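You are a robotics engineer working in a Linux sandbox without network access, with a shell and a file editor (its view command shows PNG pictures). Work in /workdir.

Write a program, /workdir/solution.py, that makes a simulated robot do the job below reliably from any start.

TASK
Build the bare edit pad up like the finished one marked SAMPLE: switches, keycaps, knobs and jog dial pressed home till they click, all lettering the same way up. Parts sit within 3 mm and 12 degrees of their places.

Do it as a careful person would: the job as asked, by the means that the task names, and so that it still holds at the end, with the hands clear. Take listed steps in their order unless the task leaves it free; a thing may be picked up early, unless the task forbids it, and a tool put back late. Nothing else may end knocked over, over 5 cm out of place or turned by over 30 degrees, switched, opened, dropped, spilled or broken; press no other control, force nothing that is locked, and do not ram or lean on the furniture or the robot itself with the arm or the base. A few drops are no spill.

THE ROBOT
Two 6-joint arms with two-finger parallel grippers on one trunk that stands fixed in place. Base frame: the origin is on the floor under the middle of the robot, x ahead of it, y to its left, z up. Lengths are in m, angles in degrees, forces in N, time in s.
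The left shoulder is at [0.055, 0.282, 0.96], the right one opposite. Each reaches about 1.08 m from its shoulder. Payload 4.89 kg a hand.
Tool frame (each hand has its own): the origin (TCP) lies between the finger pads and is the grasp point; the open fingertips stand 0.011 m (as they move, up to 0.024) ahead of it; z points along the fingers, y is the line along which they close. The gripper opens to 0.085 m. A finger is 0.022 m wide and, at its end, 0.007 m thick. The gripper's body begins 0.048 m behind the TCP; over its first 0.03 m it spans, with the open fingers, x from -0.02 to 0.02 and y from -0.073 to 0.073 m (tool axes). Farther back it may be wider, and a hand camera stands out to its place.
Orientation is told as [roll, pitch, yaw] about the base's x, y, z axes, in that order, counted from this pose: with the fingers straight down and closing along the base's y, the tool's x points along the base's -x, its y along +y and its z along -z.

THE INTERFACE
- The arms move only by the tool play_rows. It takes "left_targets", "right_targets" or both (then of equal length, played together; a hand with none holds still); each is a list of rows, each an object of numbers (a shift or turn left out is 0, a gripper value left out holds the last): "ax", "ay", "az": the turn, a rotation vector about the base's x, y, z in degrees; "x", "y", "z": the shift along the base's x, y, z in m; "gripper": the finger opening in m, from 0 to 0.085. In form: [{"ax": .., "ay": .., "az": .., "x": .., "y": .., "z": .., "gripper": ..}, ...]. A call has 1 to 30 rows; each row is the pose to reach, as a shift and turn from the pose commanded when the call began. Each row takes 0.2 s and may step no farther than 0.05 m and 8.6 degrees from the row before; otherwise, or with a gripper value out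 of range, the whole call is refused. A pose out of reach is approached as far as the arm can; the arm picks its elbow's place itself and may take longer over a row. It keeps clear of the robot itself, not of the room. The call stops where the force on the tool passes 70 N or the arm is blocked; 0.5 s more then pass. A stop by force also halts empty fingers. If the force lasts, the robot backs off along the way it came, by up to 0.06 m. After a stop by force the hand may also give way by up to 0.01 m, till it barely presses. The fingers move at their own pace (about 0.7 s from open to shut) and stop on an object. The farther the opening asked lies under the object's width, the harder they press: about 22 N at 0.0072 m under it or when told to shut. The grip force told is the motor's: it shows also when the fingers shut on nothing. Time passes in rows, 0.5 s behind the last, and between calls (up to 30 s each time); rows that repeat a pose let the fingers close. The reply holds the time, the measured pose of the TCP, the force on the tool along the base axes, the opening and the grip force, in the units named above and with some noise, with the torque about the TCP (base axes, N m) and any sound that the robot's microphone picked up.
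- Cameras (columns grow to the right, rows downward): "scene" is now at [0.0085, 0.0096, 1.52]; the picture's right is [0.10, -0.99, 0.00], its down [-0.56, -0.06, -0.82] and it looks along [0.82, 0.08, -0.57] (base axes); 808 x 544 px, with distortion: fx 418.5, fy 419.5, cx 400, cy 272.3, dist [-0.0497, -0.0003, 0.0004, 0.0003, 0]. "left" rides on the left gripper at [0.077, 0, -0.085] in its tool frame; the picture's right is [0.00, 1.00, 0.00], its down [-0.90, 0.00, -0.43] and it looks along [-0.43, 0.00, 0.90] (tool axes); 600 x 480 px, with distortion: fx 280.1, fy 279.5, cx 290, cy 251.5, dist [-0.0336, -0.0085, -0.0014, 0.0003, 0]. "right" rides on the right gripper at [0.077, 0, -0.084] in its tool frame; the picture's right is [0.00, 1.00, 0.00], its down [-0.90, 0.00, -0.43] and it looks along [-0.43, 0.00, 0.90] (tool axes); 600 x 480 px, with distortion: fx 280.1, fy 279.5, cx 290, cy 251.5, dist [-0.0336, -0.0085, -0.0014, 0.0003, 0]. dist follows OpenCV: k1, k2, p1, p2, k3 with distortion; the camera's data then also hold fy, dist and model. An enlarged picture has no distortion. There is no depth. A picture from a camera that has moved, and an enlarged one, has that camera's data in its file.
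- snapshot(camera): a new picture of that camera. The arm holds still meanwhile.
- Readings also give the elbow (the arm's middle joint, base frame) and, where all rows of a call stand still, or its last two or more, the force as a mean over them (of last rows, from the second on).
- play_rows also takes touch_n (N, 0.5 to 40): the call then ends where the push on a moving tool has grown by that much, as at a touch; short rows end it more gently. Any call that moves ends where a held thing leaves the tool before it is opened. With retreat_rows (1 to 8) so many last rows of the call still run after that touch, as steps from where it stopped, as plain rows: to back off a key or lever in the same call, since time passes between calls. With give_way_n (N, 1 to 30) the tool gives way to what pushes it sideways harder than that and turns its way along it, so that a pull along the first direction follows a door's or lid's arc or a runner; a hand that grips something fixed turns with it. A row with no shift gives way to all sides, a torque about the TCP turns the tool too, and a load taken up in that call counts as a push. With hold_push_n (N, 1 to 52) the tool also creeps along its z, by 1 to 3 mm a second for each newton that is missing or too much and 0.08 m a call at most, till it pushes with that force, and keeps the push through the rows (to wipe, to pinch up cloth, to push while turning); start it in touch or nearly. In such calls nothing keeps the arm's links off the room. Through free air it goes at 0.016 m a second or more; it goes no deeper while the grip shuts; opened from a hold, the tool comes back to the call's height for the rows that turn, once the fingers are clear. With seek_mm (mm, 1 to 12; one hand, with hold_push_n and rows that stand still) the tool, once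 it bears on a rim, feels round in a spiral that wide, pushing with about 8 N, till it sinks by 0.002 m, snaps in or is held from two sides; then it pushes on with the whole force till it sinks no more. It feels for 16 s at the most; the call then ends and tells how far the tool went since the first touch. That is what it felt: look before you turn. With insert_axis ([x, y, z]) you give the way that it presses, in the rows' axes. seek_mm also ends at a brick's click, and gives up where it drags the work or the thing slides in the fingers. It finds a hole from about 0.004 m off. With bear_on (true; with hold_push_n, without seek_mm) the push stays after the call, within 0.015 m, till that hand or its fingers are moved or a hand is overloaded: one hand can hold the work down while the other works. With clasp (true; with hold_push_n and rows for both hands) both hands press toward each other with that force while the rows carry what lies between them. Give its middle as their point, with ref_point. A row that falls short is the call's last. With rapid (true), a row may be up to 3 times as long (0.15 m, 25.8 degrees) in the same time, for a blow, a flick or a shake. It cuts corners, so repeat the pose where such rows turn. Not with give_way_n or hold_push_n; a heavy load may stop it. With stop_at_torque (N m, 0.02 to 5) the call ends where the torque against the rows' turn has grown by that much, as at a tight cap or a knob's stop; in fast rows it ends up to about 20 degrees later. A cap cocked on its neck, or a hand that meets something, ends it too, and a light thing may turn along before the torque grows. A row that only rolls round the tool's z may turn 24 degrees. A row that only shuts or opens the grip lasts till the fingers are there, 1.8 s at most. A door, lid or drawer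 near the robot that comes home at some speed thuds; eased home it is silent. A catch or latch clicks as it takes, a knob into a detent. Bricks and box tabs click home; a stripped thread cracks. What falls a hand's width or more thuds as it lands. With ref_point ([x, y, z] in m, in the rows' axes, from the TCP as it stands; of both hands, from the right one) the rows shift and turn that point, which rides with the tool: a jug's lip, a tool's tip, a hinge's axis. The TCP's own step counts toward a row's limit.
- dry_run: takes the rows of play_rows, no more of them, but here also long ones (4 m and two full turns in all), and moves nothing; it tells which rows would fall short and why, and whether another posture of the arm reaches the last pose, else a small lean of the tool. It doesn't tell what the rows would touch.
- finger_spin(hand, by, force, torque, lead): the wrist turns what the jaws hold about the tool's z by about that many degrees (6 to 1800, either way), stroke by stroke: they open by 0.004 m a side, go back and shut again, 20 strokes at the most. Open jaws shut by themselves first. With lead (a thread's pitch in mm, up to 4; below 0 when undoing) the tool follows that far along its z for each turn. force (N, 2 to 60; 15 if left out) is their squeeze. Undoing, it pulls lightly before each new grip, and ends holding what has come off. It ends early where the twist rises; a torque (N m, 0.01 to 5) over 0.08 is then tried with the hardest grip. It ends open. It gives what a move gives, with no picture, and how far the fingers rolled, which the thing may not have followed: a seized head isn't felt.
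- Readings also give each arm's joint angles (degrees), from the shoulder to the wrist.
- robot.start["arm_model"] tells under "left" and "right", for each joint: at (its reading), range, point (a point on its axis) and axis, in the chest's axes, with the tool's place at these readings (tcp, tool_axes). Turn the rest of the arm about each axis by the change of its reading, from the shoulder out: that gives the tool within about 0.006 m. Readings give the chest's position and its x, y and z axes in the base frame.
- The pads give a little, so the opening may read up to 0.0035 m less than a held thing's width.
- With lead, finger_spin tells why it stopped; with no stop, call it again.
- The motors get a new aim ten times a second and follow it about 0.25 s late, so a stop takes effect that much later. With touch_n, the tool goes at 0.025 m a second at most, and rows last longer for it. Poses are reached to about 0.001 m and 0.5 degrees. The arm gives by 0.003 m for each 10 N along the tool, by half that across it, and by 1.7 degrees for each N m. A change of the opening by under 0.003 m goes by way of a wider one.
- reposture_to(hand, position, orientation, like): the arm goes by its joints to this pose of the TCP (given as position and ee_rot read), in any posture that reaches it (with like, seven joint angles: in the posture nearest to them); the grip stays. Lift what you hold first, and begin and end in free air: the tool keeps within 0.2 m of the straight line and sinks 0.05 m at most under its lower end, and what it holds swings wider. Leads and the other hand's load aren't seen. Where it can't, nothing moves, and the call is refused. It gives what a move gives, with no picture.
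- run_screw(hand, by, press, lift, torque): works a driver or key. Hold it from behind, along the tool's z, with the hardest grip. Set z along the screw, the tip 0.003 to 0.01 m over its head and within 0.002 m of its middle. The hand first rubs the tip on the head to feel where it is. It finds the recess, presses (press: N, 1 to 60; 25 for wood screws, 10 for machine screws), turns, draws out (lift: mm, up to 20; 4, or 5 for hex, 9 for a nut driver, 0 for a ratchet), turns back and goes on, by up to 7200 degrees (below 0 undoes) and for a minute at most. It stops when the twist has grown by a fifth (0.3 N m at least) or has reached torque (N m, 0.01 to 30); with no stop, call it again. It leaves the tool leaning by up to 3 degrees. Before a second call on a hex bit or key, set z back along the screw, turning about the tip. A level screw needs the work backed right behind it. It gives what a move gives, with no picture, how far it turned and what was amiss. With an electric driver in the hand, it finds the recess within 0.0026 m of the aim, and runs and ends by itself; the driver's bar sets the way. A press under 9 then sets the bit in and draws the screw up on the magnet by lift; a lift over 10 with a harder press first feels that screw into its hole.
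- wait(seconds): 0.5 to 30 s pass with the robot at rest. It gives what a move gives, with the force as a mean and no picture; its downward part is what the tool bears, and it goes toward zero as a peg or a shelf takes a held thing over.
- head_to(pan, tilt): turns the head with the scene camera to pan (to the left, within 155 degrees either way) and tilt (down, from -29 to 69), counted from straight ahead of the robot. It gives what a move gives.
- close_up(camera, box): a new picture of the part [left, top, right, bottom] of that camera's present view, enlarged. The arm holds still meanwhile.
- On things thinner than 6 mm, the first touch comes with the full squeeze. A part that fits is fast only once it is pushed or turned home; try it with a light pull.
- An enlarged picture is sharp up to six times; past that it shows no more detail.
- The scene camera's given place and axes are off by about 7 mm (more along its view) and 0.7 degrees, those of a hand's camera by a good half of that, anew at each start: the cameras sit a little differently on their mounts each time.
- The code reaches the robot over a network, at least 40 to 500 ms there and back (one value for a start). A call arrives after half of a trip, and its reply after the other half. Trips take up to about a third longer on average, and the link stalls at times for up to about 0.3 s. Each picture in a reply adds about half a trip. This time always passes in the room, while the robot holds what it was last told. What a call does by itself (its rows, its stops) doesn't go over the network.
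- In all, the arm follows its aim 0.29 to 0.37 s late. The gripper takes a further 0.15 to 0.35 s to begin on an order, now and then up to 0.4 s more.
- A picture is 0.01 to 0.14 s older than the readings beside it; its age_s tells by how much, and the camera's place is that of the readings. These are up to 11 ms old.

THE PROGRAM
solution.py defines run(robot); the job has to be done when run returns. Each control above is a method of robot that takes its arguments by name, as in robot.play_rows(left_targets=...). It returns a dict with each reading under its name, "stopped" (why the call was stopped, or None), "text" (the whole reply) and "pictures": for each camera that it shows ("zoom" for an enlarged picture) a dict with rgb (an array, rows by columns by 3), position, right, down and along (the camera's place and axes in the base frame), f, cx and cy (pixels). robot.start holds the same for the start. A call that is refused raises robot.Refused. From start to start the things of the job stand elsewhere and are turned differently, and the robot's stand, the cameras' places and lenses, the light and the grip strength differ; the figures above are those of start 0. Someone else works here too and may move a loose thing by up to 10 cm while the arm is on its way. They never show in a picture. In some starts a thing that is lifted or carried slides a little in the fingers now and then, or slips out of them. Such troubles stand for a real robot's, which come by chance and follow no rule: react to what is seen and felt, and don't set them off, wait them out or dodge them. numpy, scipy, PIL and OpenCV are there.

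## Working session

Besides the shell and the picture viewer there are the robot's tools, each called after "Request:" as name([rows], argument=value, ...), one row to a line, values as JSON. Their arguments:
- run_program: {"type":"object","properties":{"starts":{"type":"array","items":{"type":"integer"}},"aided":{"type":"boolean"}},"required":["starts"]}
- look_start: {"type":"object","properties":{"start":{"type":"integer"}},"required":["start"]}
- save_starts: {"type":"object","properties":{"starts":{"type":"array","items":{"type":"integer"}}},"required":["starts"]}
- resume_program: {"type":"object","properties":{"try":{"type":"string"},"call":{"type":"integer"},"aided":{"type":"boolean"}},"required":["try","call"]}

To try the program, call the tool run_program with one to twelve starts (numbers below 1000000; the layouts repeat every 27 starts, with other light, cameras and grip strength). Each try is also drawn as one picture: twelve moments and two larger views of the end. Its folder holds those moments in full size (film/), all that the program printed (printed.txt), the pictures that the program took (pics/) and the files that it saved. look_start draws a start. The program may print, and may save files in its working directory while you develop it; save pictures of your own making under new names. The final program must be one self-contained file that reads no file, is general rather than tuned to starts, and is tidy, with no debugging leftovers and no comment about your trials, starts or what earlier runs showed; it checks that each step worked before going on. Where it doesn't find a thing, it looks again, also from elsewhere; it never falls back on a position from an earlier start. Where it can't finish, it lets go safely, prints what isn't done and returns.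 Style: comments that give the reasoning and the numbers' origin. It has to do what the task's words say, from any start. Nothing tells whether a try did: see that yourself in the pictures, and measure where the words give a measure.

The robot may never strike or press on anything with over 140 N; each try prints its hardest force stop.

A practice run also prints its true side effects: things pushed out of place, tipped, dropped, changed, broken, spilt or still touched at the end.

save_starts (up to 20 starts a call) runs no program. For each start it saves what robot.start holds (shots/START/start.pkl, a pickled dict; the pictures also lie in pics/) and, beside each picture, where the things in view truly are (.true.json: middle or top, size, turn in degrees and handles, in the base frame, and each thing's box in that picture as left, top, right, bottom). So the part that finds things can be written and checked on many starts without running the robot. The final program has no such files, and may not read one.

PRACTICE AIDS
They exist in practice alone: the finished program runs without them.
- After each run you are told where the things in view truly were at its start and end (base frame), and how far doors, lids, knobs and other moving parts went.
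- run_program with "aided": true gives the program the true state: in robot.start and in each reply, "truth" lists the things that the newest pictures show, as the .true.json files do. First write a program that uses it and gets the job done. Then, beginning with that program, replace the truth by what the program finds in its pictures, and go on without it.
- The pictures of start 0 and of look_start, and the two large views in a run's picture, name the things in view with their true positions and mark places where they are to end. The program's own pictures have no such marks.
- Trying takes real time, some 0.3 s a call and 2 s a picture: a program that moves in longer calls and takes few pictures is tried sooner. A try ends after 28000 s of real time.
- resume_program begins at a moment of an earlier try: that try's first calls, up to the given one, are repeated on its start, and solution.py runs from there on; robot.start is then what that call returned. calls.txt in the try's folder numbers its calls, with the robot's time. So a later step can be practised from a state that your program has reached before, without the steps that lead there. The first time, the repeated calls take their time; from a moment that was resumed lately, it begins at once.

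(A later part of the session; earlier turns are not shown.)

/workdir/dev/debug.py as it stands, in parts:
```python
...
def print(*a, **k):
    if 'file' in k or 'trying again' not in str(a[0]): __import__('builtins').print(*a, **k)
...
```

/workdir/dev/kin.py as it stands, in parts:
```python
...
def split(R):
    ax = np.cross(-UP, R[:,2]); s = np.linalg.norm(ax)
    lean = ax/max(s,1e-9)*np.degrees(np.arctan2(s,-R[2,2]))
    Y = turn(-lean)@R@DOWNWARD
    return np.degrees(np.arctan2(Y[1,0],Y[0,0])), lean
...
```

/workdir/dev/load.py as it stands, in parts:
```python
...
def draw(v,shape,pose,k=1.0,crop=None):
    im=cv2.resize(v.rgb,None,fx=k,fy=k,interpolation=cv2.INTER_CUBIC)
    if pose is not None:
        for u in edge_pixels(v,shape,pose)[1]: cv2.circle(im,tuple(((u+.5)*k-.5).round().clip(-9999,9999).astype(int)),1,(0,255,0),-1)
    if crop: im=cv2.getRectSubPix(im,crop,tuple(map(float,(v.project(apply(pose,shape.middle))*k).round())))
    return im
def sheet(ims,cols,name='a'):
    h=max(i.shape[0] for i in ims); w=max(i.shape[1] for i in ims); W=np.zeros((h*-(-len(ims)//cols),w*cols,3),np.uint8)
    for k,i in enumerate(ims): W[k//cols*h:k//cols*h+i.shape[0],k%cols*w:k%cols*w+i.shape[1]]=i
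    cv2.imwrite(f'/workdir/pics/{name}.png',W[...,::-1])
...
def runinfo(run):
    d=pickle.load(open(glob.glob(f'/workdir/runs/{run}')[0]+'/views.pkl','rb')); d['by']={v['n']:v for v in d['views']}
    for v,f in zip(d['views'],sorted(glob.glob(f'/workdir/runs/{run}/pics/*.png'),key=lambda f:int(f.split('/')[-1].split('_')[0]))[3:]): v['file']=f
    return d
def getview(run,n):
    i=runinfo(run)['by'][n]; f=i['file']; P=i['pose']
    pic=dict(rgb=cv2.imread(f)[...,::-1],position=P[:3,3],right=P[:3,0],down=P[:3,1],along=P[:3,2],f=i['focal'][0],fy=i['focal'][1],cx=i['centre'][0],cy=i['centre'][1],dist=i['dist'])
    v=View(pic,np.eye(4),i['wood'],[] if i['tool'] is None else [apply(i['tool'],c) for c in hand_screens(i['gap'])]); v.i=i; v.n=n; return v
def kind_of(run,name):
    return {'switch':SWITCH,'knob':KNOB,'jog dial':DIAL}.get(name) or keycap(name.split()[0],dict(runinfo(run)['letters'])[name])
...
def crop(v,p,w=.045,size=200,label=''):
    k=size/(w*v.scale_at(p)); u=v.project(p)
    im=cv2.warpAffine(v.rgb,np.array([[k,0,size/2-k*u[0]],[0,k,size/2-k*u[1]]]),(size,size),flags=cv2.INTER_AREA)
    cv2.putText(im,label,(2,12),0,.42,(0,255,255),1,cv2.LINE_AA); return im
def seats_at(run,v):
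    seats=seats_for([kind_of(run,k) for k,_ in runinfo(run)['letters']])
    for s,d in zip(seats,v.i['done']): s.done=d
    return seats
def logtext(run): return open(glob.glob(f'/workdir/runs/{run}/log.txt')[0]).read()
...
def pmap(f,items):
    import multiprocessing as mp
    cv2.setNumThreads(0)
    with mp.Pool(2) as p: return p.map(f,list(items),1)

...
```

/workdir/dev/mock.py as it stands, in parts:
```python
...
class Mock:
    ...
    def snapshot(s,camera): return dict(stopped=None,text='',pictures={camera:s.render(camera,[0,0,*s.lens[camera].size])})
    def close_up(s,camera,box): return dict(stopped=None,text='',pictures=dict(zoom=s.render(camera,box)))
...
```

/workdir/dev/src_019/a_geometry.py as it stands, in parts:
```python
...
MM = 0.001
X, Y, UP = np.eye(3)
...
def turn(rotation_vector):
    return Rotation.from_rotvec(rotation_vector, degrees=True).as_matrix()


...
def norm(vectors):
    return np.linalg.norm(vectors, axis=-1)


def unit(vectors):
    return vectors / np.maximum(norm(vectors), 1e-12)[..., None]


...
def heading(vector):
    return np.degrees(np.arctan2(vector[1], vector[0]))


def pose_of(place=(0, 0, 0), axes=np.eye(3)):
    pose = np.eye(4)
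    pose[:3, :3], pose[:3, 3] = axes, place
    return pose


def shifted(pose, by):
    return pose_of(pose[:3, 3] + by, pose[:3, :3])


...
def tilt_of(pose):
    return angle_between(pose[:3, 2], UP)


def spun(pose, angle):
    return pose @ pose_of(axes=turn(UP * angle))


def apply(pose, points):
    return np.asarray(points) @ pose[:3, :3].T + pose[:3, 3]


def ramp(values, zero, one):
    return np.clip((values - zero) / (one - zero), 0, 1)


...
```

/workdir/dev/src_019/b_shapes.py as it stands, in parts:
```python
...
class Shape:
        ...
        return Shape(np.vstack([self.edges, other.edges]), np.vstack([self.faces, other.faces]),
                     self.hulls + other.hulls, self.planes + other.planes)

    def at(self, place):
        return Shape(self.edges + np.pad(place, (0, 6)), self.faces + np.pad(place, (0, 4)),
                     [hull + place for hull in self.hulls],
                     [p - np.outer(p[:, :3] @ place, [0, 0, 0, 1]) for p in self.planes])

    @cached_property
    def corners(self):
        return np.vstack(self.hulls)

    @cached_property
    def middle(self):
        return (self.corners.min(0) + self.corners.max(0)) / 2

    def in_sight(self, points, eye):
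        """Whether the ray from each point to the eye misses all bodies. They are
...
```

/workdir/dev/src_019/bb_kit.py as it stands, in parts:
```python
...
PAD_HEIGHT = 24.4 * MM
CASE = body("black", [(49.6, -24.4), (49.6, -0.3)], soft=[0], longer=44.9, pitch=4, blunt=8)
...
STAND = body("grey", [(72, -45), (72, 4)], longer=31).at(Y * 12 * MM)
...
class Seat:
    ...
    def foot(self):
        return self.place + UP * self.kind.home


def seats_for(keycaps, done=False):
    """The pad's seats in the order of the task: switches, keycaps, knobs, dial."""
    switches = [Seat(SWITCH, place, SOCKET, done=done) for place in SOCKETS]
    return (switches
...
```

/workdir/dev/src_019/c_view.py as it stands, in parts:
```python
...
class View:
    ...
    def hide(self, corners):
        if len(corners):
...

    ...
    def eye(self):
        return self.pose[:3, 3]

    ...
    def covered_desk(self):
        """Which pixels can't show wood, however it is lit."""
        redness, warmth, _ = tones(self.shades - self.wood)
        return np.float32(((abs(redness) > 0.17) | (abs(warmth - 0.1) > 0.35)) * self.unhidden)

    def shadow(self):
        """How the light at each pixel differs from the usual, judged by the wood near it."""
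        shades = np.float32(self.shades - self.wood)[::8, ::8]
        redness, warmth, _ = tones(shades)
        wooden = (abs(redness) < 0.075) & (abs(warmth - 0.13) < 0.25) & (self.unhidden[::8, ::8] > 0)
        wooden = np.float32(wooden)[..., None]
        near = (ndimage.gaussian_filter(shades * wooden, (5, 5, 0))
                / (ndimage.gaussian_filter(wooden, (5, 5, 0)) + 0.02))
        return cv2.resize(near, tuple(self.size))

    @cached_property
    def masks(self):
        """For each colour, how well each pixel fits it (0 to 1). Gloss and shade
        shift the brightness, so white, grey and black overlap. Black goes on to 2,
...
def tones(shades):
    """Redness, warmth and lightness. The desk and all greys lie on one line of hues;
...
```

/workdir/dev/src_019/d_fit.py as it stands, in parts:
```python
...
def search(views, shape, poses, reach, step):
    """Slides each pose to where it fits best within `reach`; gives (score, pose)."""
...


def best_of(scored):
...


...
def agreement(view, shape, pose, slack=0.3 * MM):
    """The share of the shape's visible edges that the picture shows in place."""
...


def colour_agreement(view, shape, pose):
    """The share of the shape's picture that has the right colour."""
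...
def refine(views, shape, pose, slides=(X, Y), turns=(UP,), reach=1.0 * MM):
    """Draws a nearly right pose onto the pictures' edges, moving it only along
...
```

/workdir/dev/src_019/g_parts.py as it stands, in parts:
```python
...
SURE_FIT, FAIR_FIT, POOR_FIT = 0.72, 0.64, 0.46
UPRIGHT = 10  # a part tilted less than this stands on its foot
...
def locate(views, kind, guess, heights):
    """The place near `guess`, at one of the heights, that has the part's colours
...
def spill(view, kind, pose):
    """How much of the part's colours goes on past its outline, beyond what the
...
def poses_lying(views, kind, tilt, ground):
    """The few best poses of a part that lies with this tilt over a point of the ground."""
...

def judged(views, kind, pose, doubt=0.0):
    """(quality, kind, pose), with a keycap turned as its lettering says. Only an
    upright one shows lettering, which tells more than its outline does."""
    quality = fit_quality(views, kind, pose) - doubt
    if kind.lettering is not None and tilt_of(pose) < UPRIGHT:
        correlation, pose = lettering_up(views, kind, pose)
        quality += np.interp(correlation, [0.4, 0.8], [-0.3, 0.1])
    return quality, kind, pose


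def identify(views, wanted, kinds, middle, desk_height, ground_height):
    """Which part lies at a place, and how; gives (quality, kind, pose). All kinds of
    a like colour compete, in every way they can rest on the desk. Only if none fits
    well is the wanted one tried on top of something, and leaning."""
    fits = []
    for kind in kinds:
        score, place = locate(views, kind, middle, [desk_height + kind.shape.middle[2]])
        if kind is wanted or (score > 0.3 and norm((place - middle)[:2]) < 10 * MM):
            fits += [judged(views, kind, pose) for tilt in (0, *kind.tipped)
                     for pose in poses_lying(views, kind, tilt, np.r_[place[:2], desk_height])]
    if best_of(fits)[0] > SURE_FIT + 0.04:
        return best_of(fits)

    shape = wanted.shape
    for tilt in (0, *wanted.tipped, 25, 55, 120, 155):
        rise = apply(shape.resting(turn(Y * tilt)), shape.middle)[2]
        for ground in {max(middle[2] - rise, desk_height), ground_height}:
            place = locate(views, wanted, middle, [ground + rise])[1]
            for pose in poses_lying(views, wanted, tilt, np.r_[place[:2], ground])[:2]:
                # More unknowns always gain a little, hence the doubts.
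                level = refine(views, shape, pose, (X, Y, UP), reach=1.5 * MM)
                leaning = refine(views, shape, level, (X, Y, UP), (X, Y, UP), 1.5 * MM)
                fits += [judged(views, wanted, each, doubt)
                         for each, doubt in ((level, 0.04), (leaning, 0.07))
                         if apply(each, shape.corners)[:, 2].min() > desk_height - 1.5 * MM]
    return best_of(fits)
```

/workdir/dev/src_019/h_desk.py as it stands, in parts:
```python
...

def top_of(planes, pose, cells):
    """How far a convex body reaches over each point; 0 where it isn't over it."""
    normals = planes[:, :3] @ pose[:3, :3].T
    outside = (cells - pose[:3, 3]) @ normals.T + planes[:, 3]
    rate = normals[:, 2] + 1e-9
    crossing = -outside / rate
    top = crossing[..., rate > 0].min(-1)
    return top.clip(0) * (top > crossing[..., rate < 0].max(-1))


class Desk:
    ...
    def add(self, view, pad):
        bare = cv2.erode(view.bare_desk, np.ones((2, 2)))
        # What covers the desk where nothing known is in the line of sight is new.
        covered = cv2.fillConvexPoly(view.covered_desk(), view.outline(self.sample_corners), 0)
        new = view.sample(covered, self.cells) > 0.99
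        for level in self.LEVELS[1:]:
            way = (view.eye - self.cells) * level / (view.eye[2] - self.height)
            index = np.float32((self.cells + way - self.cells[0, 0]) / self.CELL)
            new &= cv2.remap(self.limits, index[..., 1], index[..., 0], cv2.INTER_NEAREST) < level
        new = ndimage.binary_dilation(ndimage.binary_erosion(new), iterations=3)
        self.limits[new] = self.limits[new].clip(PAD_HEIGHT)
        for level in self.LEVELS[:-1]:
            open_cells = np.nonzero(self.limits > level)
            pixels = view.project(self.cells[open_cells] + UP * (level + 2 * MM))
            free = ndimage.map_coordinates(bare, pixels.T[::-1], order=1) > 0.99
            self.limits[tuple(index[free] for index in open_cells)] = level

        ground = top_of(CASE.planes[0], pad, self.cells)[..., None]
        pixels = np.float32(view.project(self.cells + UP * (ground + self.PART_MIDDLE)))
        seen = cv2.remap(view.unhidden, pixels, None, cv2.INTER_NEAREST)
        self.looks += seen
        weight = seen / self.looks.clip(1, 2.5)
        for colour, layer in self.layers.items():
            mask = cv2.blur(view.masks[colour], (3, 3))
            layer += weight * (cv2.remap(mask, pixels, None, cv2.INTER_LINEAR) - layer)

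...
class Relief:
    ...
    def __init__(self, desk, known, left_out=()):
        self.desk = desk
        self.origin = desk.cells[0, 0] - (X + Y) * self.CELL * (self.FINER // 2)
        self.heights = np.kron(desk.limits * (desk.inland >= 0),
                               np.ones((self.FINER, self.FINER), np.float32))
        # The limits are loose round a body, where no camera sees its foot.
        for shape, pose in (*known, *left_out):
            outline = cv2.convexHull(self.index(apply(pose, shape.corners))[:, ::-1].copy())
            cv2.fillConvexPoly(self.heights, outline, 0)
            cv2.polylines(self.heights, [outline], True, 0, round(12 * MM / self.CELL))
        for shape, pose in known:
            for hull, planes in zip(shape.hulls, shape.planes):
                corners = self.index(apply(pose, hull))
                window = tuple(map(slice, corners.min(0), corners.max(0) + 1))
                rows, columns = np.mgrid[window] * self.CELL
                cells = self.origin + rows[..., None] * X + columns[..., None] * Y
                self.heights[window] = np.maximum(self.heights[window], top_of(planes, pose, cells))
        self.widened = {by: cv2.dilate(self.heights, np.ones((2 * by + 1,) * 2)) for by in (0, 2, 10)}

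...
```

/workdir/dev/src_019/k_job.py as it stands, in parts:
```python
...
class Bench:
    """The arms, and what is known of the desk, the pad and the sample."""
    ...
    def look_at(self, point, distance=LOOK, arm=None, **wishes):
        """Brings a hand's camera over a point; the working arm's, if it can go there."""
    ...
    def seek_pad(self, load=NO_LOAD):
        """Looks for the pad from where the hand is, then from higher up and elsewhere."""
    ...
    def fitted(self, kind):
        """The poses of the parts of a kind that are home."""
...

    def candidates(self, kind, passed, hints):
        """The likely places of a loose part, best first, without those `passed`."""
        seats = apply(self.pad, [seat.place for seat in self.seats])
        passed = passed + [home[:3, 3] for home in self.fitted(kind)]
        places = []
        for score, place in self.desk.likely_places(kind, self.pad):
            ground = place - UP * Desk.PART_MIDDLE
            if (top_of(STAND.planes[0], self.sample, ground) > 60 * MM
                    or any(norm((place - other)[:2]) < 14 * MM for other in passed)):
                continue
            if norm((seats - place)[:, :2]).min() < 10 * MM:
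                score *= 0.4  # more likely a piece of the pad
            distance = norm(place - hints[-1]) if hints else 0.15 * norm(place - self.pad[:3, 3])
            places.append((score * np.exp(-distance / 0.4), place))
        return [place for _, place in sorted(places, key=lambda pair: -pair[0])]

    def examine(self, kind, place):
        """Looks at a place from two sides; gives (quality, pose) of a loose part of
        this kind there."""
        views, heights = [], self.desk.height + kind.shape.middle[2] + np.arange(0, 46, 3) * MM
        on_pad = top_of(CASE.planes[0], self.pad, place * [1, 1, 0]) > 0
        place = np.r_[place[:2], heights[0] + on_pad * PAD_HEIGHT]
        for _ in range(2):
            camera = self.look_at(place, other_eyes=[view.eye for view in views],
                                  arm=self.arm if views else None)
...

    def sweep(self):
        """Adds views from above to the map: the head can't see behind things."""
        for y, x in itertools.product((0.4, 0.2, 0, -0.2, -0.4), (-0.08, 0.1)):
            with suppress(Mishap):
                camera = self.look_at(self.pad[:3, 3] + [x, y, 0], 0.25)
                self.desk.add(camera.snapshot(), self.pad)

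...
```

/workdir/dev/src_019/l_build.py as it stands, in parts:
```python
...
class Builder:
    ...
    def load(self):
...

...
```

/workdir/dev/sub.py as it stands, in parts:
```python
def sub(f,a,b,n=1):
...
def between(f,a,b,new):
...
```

View /workdir/pics/a.png

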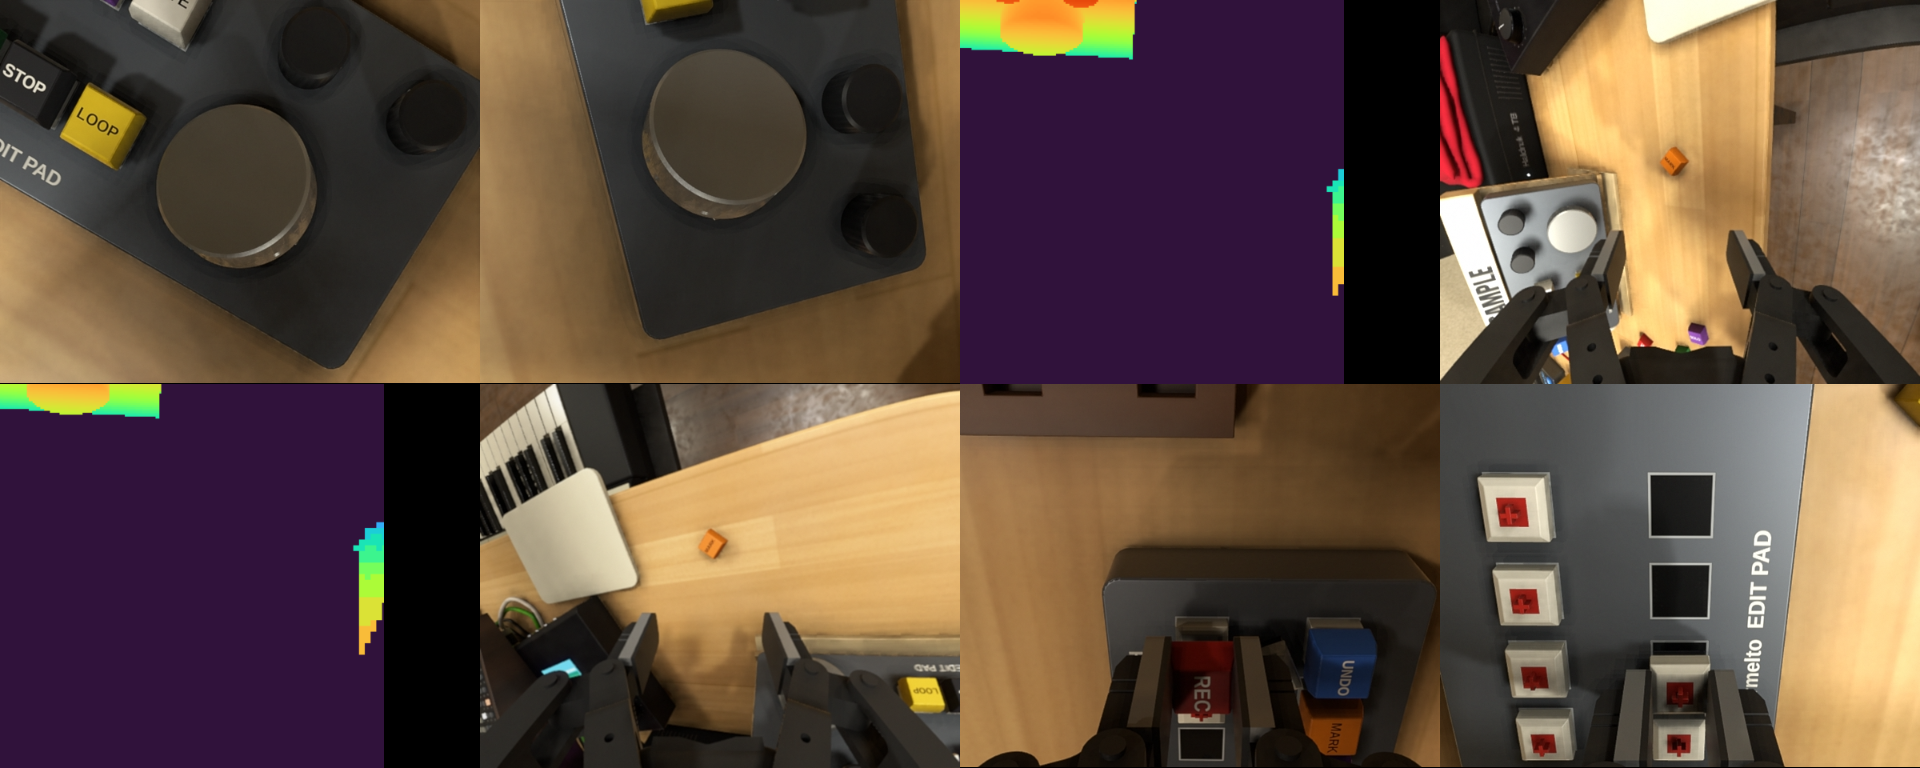

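```bash
cd /workdir && export OMP_NUM_THREADS=1 && python - <<'E'
exec(open('dev/sub.py').read())
# ---- view
sub('c_view.py','''        """Which pixels can't show wood, however it is lit."""
        redness, warmth, _ = tones(self.shades - self.wood)
        return np.float32(((abs(redness) > 0.17) | (abs(warmth - 0.1) > 0.35)) * self.unhidden)
''','''        """Which pixels can't show wood, however it is lit. Overexposed ones don't tell."""
        redness, warmth, _ = tones(self.shades - self.wood)
        foreign = (abs(redness) > 0.17) | (abs(warmth - 0.1) > 0.35)
        return np.float32(foreign * (self.rgb.max(-1) < 250) * self.unhidden)
''')
between('c_view.py','    def shadow(self):','    @cached_property\n    def masks','''    def shadow(self):
        """How the light at each pixel differs from the usual, judged by the wood near
        it or, where there is none, by all the wood in the picture."""
        shades = np.float32(self.shades - self.wood)[::8, ::8]
        redness, warmth, _ = tones(shades)
        wooden = (abs(redness) < 0.075) & (abs(warmth - 0.13) < 0.25)
        wooden = np.float32(wooden * self.unhidden[::8, ::8])[..., None]
        overall = (shades * wooden).mean((0, 1)) / (wooden.mean() + 0.03)
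        near = ((ndimage.gaussian_filter(shades * wooden, (5, 5, 0)) + 0.02 * overall)
                / (ndimage.gaussian_filter(wooden, (5, 5, 0)) + 0.02))
        return cv2.resize(near, tuple(self.size))

''')
# ---- parts
sub('g_parts.py','def judged(','''def poses_leaning(views, kind, middle):
    """The best poses at any tilt and height. Each view places the part by itself;
    where their rays cross is where it lies."""
    shape, step = kind.shape, 15 if kind.grip_step == 90 else 10
    poses = [pose_of(middle, turn(UP * yaw) @ turn(Y * tilt) @ turn(UP * spin))
             @ pose_of(-shape.middle)
             for tilt in np.arange(step / 2, 180, step) for spin in range(0, kind.grip_step, 18)
             for yaw in np.arange(0, 360, step / np.sin(np.radians(tilt)))]
    placings = zip(*(search([view], shape, poses, 0.55 * kind.width, kind.width / 18)
                     for view in views))
    for placing in sorted(placings, key=lambda pairs: -sum(score for score, _ in pairs))[:16]:
        points = [apply(pose, shape.middle) for _, pose in placing]
        pose = shifted(placing[0][1], crossing([view.eye for view in views], points) - points[0])
        for reach in (1.5 * MM, 0.7 * MM):
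            pose = refine(views, shape, pose, (X, Y, UP), (X, Y, UP), reach)
        yield pose


def judged(''')
between('g_parts.py','def identify(',None,'''def identify(views, wanted, kinds, middle, ground, has_room):
    """Which part lies at a place, and how; gives (quality, kind, pose). All kinds of a
    like colour compete, in every way they can rest on the ground. Only if none fits
    well is the wanted one tried on top of something, or leaning on it."""
    fits = [(0, None, None)]
    for kind in kinds:
        score, place = locate(views, kind, middle, [ground + kind.shape.middle[2]])
        if kind is wanted or (score > 0.3 and norm((place - middle)[:2]) < 10 * MM):
            fits += [judged(views, kind, pose) for tilt in (0, *kind.tipped)
                     for pose in poses_lying(views, kind, tilt, np.r_[place[:2], ground])
                     if has_room(kind, pose)]
    if best_of(fits)[0] < SURE_FIT + 0.04:
        # More unknowns always gain a little, hence the doubt.
        fits += [judged(views, wanted, pose, doubt=0.05)
                 for pose in poses_leaning(views, wanted, middle) if has_room(wanted, pose)]
    return best_of(fits)


''')
sub('a_geometry.py','def ramp(','''def crossing(eyes, points):
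    """The point nearest to the lines from each eye through its point."""
    across = [np.eye(3) - np.outer(ray, ray) for ray in unit(np.subtract(points, eyes))]
    return np.linalg.lstsq(sum(across), sum(map(np.dot, across, points)), rcond=None)[0]


def ramp(''')
# ---- bench
between('k_job.py','    def examine(','    def sweep(','''    def has_room(self, kind, pose):
        """Whether a loose part can lie there: not sunk in the desk or the pad, nor in
        the place of a fitted part or of one of the sample's."""
        middle = apply(pose, kind.shape.middle)
        return (apply(pose, kind.shape.corners)[:, 2].min() > self.desk.height - 1.5 * MM
                and middle[2] > self.ground_at(middle)
                and all(norm(apply(pad, seat.middle) - middle) > min(0.6 * seat.kind.width, 12 * MM)
                        for pad in (self.pad, self.sample) for seat in self.seats
                        if seat.done or pad is self.sample))

    def ground_at(self, place):
        return self.desk.height + top_of(CASE, self.pad, np.r_[place[:2], self.desk.height])

    def examine(self, kind, place):
        """Looks at a place from two sides; gives (quality, pose) of a loose part of
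        this kind there."""
        views, heights = [], self.desk.height + kind.shape.middle[2] + np.arange(0, 46, 3) * MM
        place = np.r_[place[:2], self.ground_at(place) + kind.shape.middle[2]]
        for _ in range(2):
            camera = self.look_at(place, other_eyes=[view.eye for view in views],
                                  arm=self.arm if views else None)
            self.desk.add(camera.snapshot(), self.pad)
            views.append(camera.close_up(place, 0.07 + 1.6 * kind.width))
            for home in self.fitted(kind):
                views[-1].hide(apply(home, kind.shape.corners))
            score, place = locate(views, kind, place, heights if views[1:] else [place[2]])
            if score < 0.2:
                return 0, None
        quality, seen, pose = identify(views, kind, {seat.kind for seat in self.seats}, place,
                                       self.ground_at(place), self.has_room)
        if seen is not kind or quality < FAIR_FIT:
            return 0, None
        if pose[2, 3] > self.desk.height + PAD_HEIGHT / 2:
            self.seek_pad()  # so high up, it may be a fitted part on a pad that has been moved
        if kind.grip_step < 90 and tilt_of(pose) > UPRIGHT:
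            pose = spun(pose, heading(pose[2, :2]))  # a round part: so that its y is level
        return (quality, pose) if self.has_room(kind, pose) else (0, None)

''')
sub('bb_kit.py','''        return self.place + UP * self.kind.home
''','''        return self.place + UP * self.kind.home

    @property
    def middle(self):
        return self.foot + self.kind.shape.middle
''')
sub('h_desk.py','''def top_of(planes, pose, cells):
    """How far a convex body reaches over each point; 0 where it isn't over it."""
''','''def top_of(shape, pose, cells, number=0):
    """How far one of a shape's bodies reaches over each point; 0 where it isn't over it."""
    planes = shape.planes[number]
''')
sub('h_desk.py','top_of(CASE.planes[0],','top_of(CASE,',0)
sub('k_job.py','top_of(STAND.planes[0],','top_of(STAND,',0)
sub('h_desk.py','for hull, planes in zip(shape.hulls, shape.planes):','for number, hull in enumerate(shape.hulls):')
sub('h_desk.py','''                self.heights[window] = np.maximum(self.heights[window], top_of(planes, pose, cells))
        self.widened = {by: cv2.dilate(self.heights, np.ones((2 * by + 1,) * 2)) for by in (0, 2, 10)}''','''                self.heights[window] = self.heights[window].clip(top_of(shape, pose, cells, number))
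        self.widened = {by: cv2.dilate(self.heights, np.ones((2 * by + 1, 2 * by + 1)))
                        for by in (0, 2, 10)}''')
for f in ('b_shapes.py','h_desk.py'):
    s=open('src/'+f).read(); import re; open('src/'+f,'w').write(re.sub(r'\bcrossing\b','meets',s))
E
grep -n "top_of\|meets" src/*.py dev/mock.py | cut -c1-140
cat > dev/tid.py <<'E'
exec(open('dev/load.py').read())
def truth_at(run,n):
    T=[]
    for m in re.finditer(r'^ *(\d+) +\d+ +truth (.*?) \[(.*?)\] (\S+) (\S+)',logtext(run),re.M):
        if int(m[1])<=n: T.append((m[2],np.array(m[3].split(),float)*MM,float(m[5])))
    return T
def ids(pattern):
    for f in sorted(glob.glob(f'runs/{pattern}/log.txt')):
        run=f.split('/')[-2]
        for m in re.finditer(r' id (.*?) \[(\d+), (\d+)\] \[(.*?)\] -> (.*?) q ([-\d.]+)',open(f).read()):
            yield run,m[1],(int(m[2]),int(m[3])),np.array(m[4].split(),float)*MM,m[5],float(m[6])
def redo(c):
    run,name,ns,place,seen,q=c; vs=[getview(run,n) for n in ns]; R=runinfo(run)
    b=Bench.__new__(Bench); b.pad=vs[1].i['pad']; b.sample=R['sample']; b.seats=seats_at(run,vs[1]); b.desk=type('D',(),dict(height=R['desk']))
    kind=[s.kind for s in b.seats if s.kind.name==name][0]
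    for v in vs:
        for h in b.fitted(kind): v.hide(apply(h,kind.shape.corners))
    t=time.process_time()
    score,place=locate(vs,kind,place,b.desk.height+kind.shape.middle[2]+np.arange(0,46,3)*MM)
    quality,k,pose=identify(vs,kind,{s.kind for s in b.seats},place,b.ground_at(place),b.has_room)
    parts=None if pose is None else np.mean([(agreement(v,k.shape,refine([v],k.shape,pose,turns=(),reach=.4*MM)),colour_agreement(v,k.shape,pose),spill(v,k,pose)) for v in vs],0)
    return dict(c=c,score=score,place=place,q=quality,kind=k and k.name,pose=pose,mid=None if pose is None else apply(pose,k.shape.middle),parts=parts,cpu=time.process_time()-t)
def show(r):
    c=r['c']; print(c[0][:3],c[0][9:],c[1],c[2][1],'was %s %.2f'%(c[4][:5],c[5]),'loc %.2f'%r['score'],'->',r['kind'],'%.2f'%r['q'],*(() if r['pose'] is None else ((r['mid']/MM).round(),'tilt %.0f'%tilt_of(r['pose']),r['parts'])),'cpu %.0f'%r['cpu'])
def pic(r,size=150):
    c=r['c']; out=[]
    for n in c[2]:
        v=getview(c[0],n); k=kind_of(c[0],r['kind'] or c[1]); v.rgb=draw(v,k.shape,r['pose'])
        out.append(crop(v,r['place'] if r['pose'] is None else r['mid'],.025+1.3*k.width,size,'%s:%d %s %.2f'%(c[0][9:],n,k.name[:5],r['q'])))
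    return np.hstack(out)
if __name__=='__main__':
    HARD={'019_start17':(380,517,1102,1139,1319),'019_start18':(361,369,385,410,418,442,515),'019_start20':(1842,2444,2500,2581,1405,1719),'019_start26':(1176,1201,1242,1250),'018_start13':(1016,1024,726),'018_start119':(199,244,292)}
    C=[c for c in ids('01[89]*') if c[2][1] in HARD.get(c[0],())]+[('019_start26','jog dial',(1344,1365),np.array([.877,.055,.81]),'-',0)]
    R=pmap(redo,C)
    for r in R: show(r)
    sheet([pic(r) for r in R],5)
E
rm -f pics/a.png; python dev/tid.py
```

```text
src/b_shapes.py:37:            meets = -outside / rate
src/b_shapes.py:38:            enters = np.where(rate < 0, meets, 0).max(1).clip(0)
src/b_shapes.py:39:            clear &= enters >= np.where(rate > 0, meets, 1).min(1)
src/h_desk.py:5:def top_of(shape, pose, cells, number=0):
src/h_desk.py:11:    meets = -outside / rate
src/h_desk.py:12:    top = meets[..., rate > 0].min(-1)
src/h_desk.py:13:    return top.clip(0) * (top > meets[..., rate < 0].max(-1))
src/h_desk.py:54:        ground = top_of(CASE, pad, self.cells)[..., None]
src/h_desk.py:78:        scores *= np.where(top_of(CASE, pad, self.cells) > 0, 0.6, 1 - 0.6 * crowded)
src/h_desk.py:113:                self.heights[window] = self.heights[window].clip(top_of(shape, pose, cells, number))
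src/k_job.py:220:            if (top_of(STAND, self.sample, ground) > 60 * MM
src/k_job.py:240:        return self.desk.height + top_of(CASE, self.pad, np.r_[place[:2], self.desk.height])
dev/mock.py:37:                if all(norm(p-o.pose[:3,3])>.016+(t.kind.width+o.kind.width)/2 for o in s.parts) and not (p[1]<P[1]-.1 and p[
dev/mock.py:74:        t.pose=shifted(t.shape.resting(R),c+UP*max(top_of(o.shape.planes[0],o.pose,c) for o in s.things[:3:2]))
018 119 switch 199 was switc 0.82 loc 0.22 -> switch 0.86 [921. 142. 812.] tilt 90 [0.86 0.78 0.  ] cpu 3
018 119 switch 244 was switc 0.81 loc 0.14 -> white keycap 0.38 [939. 187. 813.] tilt 92 [0.38 0.6  0.  ] cpu 6
018 119 switch 292 was switc 0.55 loc 0.57 -> switch 0.80 [878. 245. 802.] tilt 1 [0.89 0.67 0.07] cpu 6
018 13 black keycap 726 was black 0.88 loc 0.78 -> black keycap 0.91 [798.  -2. 810.] tilt 0 [0.81 0.86 0.  ] cpu 3
018 13 knob 1016 was knob 0.71 loc 0.77 -> knob 0.72 [803. 163. 790.] tilt 92 [0.8  0.6  0.06] cpu 4
018 13 knob 1024 was knob 0.64 loc 0.64 -> knob 0.66 [803. 163. 790.] tilt 89 [0.81 0.53 0.1 ] cpu 3
019 17 switch 380 was white 0.66 loc 0.40 -> white keycap 0.68 [791. 294. 789.] tilt 92 [0.72 0.58 0.04] cpu 6
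019 17 switch 517 was switc 0.63 loc 0.20 -> switch 0.71 [793. 293. 788.] tilt 160 [0.93 0.41 0.09] cpu 7
019 17 switch 1102 was switc 0.59 loc 0.23 -> switch 0.71 [792. 293. 788.] tilt 161 [0.94 0.37 0.07] cpu 7
019 17 switch 1139 was white 0.61 loc 0.42 -> switch 0.63 [793. 293. 788.] tilt 161 [0.93 0.32 0.13] cpu 6
019 17 switch 1319 was switc 0.59 loc 0.20 -> switch 0.70 [793. 293. 788.] tilt 161 [0.92 0.39 0.08] cpu 7
019 18 switch 361 was switc 0.53 loc 0.97 -> switch 0.83 [827.  55. 809.] tilt 48 [0.88 0.94 0.  ] cpu 6
019 18 switch 369 was switc 0.55 loc 1.03 -> switch 0.82 [827.  55. 809.] tilt 49 [0.87 0.91 0.  ] cpu 6
019 18 switch 385 was switc 0.50 loc 0.92 -> switch 0.82 [827.  55. 810.] tilt 49 [0.87 0.79 0.  ] cpu 6
019 18 switch 410 was switc 0.44 loc 0.78 -> switch 0.81 [827.  56. 809.] tilt 48 [0.86 0.73 0.  ] cpu 6
019 18 switch 418 was switc 0.49 loc 0.46 -> switch 0.77 [827.  55. 809.] tilt 49 [0.85 0.7  0.05] cpu 6
019 18 switch 442 was switc 0.41 loc 0.29 -> switch 0.30 [826.  54. 812.] tilt 77 [0.53 0.29 0.06] cpu 5
019 18 switch 515 was switc 0.49 loc 0.56 -> switch 0.59 [826.  55. 815.] tilt 46 [0.64 0.62 0.  ] cpu 6
019 20 knob 1405 was knob 0.70 loc 0.52 -> None 0.00 cpu 3
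019 20 knob 1719 was knob 0.71 loc 0.42 -> None 0.00 cpu 3
019 20 knob 1842 was knob 0.62 loc 0.50 -> knob 0.64 [821.  27. 821.] tilt 27 [0.88 0.32 0.05] cpu 3
019 20 knob 2444 was knob 0.51 loc 0.54 -> black keycap 0.34 [799.  46. 813.] tilt 92 [0.53 0.37 0.09] cpu 3
019 20 knob 2500 was knob 0.42 loc 0.23 -> knob 0.08 [801.  44. 813.] tilt 180 [0.34 0.26 0.1 ] cpu 3
019 20 knob 2581 was knob 0.43 loc 0.40 -> black keycap 0.25 [805.  59. 813.] tilt 105 [0.4  0.44 0.09] cpu 3
019 26 jog dial 1176 was jog d 0.58 loc 0.37 -> jog dial 0.66 [931. 364. 802.] tilt 85 [0.85 0.38 0.  ] cpu 4
019 26 jog dial 1201 was jog d 0.72 loc 0.42 -> jog dial 0.75 [931. 363. 802.] tilt 85 [0.84 0.53 0.  ] cpu 3
019 26 jog dial 1242 was jog d 0.52 loc 0.36 -> jog dial 0.73 [931. 364. 802.] tilt 85 [0.84 0.49 0.  ] cpu 3
019 26 jog dial 1250 was jog d 0.52 loc 0.44 -> jog dial 0.76 [931. 363. 802.] tilt 85 [0.82 0.57 0.  ] cpu 4
019 26 jog dial 1365 was - 0.00 loc 0.21 -> jog dial 0.75 [878.  64. 819.] tilt 20 [0.89 0.56 0.11] cpu 3
```

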